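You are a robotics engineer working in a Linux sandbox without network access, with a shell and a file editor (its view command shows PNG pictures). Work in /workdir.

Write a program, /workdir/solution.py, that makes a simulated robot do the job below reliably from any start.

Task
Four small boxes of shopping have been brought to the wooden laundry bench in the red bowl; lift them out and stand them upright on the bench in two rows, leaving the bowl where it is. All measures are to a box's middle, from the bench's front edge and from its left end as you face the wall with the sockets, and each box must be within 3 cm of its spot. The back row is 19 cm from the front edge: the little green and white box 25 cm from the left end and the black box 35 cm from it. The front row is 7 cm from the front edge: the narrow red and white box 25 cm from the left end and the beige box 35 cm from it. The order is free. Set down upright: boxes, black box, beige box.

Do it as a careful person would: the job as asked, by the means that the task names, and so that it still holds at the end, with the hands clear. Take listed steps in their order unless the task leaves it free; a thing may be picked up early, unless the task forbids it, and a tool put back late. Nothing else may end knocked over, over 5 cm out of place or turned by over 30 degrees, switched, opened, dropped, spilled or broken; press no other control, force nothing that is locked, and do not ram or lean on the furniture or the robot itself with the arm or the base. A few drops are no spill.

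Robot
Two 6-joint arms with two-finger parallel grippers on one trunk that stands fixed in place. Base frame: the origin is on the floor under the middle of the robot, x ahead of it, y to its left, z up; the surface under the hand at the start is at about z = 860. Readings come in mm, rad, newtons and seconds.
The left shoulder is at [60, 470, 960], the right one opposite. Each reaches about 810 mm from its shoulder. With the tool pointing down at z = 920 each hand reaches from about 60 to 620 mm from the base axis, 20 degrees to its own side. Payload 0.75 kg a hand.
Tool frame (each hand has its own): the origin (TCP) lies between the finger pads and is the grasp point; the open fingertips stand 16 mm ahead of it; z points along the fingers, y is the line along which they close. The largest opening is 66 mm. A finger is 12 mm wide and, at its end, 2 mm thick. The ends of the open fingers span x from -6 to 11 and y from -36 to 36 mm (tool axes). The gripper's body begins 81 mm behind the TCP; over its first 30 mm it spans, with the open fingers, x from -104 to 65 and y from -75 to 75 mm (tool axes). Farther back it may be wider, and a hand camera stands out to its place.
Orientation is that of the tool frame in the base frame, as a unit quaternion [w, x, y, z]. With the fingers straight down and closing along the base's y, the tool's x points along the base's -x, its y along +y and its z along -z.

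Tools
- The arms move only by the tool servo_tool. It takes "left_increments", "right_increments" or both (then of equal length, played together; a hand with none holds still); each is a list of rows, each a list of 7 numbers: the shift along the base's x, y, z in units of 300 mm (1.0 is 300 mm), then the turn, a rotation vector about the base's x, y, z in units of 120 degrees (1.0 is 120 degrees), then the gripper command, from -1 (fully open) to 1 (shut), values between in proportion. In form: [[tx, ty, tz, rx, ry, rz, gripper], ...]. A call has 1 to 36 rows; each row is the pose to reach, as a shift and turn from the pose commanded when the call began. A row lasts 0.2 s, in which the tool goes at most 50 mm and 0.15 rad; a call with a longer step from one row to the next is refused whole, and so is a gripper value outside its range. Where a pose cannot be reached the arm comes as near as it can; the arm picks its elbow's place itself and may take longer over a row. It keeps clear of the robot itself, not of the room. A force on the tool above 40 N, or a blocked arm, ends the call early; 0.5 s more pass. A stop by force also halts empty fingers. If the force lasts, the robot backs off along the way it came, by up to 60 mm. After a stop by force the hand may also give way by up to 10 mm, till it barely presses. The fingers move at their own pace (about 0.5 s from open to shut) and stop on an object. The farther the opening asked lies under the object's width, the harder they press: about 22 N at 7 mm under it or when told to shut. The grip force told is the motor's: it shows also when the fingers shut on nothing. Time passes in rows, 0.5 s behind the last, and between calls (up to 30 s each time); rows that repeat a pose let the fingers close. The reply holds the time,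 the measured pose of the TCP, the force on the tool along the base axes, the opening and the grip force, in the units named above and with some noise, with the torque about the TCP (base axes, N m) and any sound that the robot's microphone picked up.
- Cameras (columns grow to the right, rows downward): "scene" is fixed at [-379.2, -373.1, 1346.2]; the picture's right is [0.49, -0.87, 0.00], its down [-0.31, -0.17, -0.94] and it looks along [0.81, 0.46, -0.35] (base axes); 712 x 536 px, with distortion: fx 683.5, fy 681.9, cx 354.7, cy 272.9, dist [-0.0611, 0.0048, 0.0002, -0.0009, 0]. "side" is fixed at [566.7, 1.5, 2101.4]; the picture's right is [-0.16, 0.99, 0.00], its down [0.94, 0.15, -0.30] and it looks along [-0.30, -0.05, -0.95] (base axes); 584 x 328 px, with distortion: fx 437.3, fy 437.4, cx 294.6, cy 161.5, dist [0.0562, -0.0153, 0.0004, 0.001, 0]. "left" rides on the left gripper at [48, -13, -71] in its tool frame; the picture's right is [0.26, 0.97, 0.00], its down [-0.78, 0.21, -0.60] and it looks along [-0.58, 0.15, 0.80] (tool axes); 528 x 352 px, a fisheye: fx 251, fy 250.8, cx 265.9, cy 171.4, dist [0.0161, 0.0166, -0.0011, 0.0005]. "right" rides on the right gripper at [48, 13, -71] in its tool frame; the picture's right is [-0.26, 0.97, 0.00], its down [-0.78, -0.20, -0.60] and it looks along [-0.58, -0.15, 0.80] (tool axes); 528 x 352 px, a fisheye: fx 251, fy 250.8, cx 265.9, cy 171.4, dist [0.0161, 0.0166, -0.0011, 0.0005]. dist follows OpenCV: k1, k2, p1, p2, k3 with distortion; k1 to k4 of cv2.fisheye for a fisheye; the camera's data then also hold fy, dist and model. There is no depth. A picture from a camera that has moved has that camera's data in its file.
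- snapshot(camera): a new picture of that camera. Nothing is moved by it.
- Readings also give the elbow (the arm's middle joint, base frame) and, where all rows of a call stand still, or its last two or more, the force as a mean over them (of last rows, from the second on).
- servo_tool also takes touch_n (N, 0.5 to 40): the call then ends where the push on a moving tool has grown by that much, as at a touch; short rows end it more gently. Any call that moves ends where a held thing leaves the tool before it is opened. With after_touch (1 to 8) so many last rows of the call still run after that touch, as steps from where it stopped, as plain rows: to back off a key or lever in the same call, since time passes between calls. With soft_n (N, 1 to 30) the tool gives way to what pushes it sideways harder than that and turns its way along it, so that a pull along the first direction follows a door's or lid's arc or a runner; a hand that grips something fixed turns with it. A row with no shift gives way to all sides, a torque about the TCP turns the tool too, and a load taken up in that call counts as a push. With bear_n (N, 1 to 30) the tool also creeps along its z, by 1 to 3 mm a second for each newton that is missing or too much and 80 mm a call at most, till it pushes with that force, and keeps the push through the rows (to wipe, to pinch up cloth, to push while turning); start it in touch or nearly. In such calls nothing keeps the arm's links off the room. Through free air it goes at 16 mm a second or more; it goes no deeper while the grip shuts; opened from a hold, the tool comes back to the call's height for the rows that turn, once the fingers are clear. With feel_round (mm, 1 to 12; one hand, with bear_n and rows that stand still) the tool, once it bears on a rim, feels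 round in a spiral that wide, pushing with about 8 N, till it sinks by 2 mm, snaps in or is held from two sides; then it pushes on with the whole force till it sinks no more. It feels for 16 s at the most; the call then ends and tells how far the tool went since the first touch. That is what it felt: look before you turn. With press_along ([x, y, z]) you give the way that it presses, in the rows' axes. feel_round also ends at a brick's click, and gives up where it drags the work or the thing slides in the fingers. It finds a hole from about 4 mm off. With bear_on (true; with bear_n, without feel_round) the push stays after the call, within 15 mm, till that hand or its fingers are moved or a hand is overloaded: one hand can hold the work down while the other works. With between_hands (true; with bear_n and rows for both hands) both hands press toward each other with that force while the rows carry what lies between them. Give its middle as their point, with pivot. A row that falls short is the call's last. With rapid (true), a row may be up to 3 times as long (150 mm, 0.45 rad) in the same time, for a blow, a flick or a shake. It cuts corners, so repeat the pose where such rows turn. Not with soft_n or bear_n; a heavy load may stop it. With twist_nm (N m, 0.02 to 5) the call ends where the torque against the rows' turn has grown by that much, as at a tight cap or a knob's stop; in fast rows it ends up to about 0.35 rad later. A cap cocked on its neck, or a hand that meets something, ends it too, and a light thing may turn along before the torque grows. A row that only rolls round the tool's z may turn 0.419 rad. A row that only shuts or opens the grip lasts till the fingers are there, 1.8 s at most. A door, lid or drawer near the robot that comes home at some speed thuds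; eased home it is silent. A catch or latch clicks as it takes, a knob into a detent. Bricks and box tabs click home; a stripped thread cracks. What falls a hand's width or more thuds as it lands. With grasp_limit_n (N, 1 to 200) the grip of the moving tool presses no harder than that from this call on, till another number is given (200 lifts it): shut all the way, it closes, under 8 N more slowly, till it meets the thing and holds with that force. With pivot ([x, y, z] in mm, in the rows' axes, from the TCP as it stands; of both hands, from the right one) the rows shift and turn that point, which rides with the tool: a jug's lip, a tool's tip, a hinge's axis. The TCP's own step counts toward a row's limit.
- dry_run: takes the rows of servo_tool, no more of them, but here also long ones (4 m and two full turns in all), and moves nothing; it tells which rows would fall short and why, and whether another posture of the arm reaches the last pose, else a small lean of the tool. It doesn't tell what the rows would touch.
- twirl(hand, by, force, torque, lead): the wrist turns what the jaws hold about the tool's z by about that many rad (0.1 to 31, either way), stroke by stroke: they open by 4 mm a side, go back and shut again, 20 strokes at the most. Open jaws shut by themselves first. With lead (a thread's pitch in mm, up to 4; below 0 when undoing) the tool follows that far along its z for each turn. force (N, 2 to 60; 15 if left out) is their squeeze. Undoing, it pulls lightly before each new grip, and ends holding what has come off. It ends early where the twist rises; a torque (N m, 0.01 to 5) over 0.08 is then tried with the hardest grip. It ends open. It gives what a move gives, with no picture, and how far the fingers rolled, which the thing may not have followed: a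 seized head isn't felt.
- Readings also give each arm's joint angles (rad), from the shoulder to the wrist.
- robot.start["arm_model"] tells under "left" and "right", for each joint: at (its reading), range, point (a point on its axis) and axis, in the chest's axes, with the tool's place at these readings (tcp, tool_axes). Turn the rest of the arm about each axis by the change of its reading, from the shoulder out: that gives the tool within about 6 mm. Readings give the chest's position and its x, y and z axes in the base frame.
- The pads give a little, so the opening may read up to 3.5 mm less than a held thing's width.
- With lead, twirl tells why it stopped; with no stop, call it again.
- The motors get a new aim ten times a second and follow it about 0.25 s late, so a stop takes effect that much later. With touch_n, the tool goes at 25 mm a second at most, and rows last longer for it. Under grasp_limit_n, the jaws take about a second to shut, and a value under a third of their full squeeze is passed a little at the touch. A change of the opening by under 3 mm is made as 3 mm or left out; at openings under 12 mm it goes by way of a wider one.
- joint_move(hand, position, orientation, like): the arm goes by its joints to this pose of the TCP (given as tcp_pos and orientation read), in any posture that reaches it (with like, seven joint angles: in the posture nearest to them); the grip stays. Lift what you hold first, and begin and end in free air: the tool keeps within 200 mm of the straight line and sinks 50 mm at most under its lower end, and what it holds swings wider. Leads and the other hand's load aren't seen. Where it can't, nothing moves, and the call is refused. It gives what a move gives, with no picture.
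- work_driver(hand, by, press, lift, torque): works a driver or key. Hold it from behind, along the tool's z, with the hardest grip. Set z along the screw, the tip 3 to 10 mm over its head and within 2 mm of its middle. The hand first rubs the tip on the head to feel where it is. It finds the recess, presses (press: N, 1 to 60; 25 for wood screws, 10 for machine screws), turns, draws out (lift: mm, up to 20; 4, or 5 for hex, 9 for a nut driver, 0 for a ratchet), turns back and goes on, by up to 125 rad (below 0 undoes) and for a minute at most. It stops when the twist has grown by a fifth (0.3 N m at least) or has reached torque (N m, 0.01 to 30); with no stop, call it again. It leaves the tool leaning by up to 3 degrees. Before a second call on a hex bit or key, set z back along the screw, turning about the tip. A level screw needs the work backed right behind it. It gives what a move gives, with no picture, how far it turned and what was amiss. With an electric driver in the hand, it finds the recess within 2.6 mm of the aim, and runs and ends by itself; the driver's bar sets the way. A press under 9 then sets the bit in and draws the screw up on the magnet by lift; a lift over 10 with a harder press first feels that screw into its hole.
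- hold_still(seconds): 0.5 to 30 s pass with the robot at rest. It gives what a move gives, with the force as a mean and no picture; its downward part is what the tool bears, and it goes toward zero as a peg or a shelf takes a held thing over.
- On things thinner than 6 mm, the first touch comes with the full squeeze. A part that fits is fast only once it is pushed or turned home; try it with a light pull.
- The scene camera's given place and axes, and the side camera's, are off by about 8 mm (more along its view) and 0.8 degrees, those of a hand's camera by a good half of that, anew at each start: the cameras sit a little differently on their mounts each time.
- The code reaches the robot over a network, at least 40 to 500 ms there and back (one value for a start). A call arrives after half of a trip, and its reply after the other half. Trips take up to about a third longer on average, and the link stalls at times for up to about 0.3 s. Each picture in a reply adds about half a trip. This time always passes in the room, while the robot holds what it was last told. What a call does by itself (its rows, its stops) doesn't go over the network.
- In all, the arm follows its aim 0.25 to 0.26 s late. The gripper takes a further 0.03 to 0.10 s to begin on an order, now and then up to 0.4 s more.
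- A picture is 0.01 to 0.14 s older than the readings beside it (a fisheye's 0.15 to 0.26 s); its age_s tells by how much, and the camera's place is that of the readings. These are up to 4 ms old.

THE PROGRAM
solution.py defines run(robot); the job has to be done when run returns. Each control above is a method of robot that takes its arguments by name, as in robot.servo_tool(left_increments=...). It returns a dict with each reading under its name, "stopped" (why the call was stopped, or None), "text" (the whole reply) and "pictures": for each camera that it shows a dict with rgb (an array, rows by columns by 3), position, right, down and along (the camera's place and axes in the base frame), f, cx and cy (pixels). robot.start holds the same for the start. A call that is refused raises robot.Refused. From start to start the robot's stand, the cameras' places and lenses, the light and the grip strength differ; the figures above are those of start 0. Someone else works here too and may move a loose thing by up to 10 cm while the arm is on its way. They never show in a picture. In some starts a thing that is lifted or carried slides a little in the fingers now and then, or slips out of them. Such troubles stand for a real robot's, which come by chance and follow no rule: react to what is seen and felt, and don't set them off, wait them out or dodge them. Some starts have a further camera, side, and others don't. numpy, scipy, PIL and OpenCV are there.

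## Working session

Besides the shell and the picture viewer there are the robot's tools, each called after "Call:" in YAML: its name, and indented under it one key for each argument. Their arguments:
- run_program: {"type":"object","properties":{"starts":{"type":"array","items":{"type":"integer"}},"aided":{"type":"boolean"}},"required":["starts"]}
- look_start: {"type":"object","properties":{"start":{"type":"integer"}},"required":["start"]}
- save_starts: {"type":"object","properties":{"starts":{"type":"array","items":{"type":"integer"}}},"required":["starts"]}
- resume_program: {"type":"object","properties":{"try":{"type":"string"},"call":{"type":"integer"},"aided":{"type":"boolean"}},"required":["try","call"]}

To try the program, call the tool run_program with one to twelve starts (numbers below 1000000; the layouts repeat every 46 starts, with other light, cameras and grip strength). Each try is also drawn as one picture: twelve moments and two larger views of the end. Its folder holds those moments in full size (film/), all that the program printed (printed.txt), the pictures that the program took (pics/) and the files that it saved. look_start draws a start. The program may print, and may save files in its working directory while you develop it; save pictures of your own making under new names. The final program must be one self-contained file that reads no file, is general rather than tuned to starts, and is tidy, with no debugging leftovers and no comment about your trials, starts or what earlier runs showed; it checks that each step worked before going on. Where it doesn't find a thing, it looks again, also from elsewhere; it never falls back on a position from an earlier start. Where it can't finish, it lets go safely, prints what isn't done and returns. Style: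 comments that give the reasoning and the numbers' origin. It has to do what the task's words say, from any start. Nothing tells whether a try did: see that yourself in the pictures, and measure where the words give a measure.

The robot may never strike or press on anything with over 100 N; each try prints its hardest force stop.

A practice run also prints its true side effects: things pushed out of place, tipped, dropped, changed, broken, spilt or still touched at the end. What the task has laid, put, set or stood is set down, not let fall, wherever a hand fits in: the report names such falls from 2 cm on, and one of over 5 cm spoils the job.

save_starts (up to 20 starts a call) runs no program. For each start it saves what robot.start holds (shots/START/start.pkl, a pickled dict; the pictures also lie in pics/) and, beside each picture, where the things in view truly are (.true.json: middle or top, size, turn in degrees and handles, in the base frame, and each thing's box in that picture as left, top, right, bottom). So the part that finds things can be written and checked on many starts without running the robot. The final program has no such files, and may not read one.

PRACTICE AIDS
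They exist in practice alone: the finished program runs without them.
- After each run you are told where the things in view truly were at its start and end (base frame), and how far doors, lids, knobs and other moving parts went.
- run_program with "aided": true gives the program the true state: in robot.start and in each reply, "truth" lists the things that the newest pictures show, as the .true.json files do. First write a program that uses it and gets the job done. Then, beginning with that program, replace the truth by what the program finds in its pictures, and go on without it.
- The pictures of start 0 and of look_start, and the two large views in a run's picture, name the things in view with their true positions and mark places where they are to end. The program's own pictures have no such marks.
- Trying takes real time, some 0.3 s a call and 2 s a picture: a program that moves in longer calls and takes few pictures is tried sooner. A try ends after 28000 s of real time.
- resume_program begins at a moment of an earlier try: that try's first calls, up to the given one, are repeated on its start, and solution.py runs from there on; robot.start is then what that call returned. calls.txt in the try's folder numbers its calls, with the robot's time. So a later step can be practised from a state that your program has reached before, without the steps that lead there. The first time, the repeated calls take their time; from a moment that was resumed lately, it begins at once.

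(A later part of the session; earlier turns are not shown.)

View /workdir/runs/042_start153/film.png

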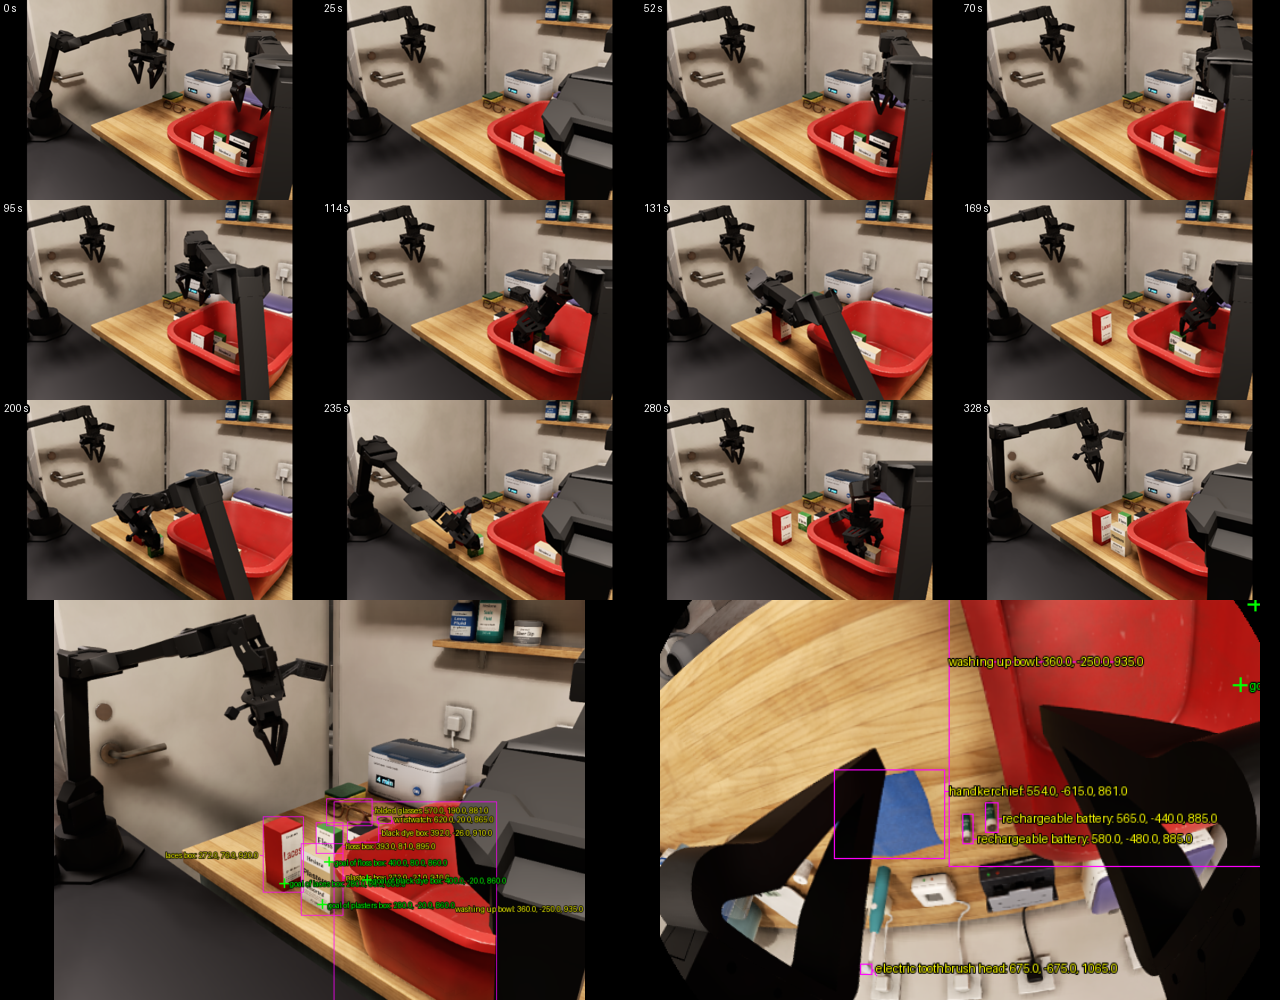

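```bash
cd /workdir && for s in $(seq 142 153); do echo "== $s: $(md5sum < runs/042_start$s/solution.py | cut -c1-8)"; tail -n 6 runs/042_start$s/printed.txt; done
```

```text
== 142: bae27181
All four boxes stand on their spots.
== 143: bae27181
All four boxes stand on their spots.
== 144: bae27181
All four boxes stand on their spots.
== 145: bae27181
All four boxes stand on their spots.
== 146: bae27181
All four boxes stand on their spots.
== 147: bae27181
All four boxes stand on their spots.
== 148: bae27181
All four boxes stand on their spots.
== 149: bae27181
All four boxes stand on their spots.
== 150: bae27181
All four boxes stand on their spots.
== 151: bae27181
All four boxes stand on their spots.
== 152: bae27181
All four boxes stand on their spots.
== 153: bae27181
All four boxes stand on their spots.
```

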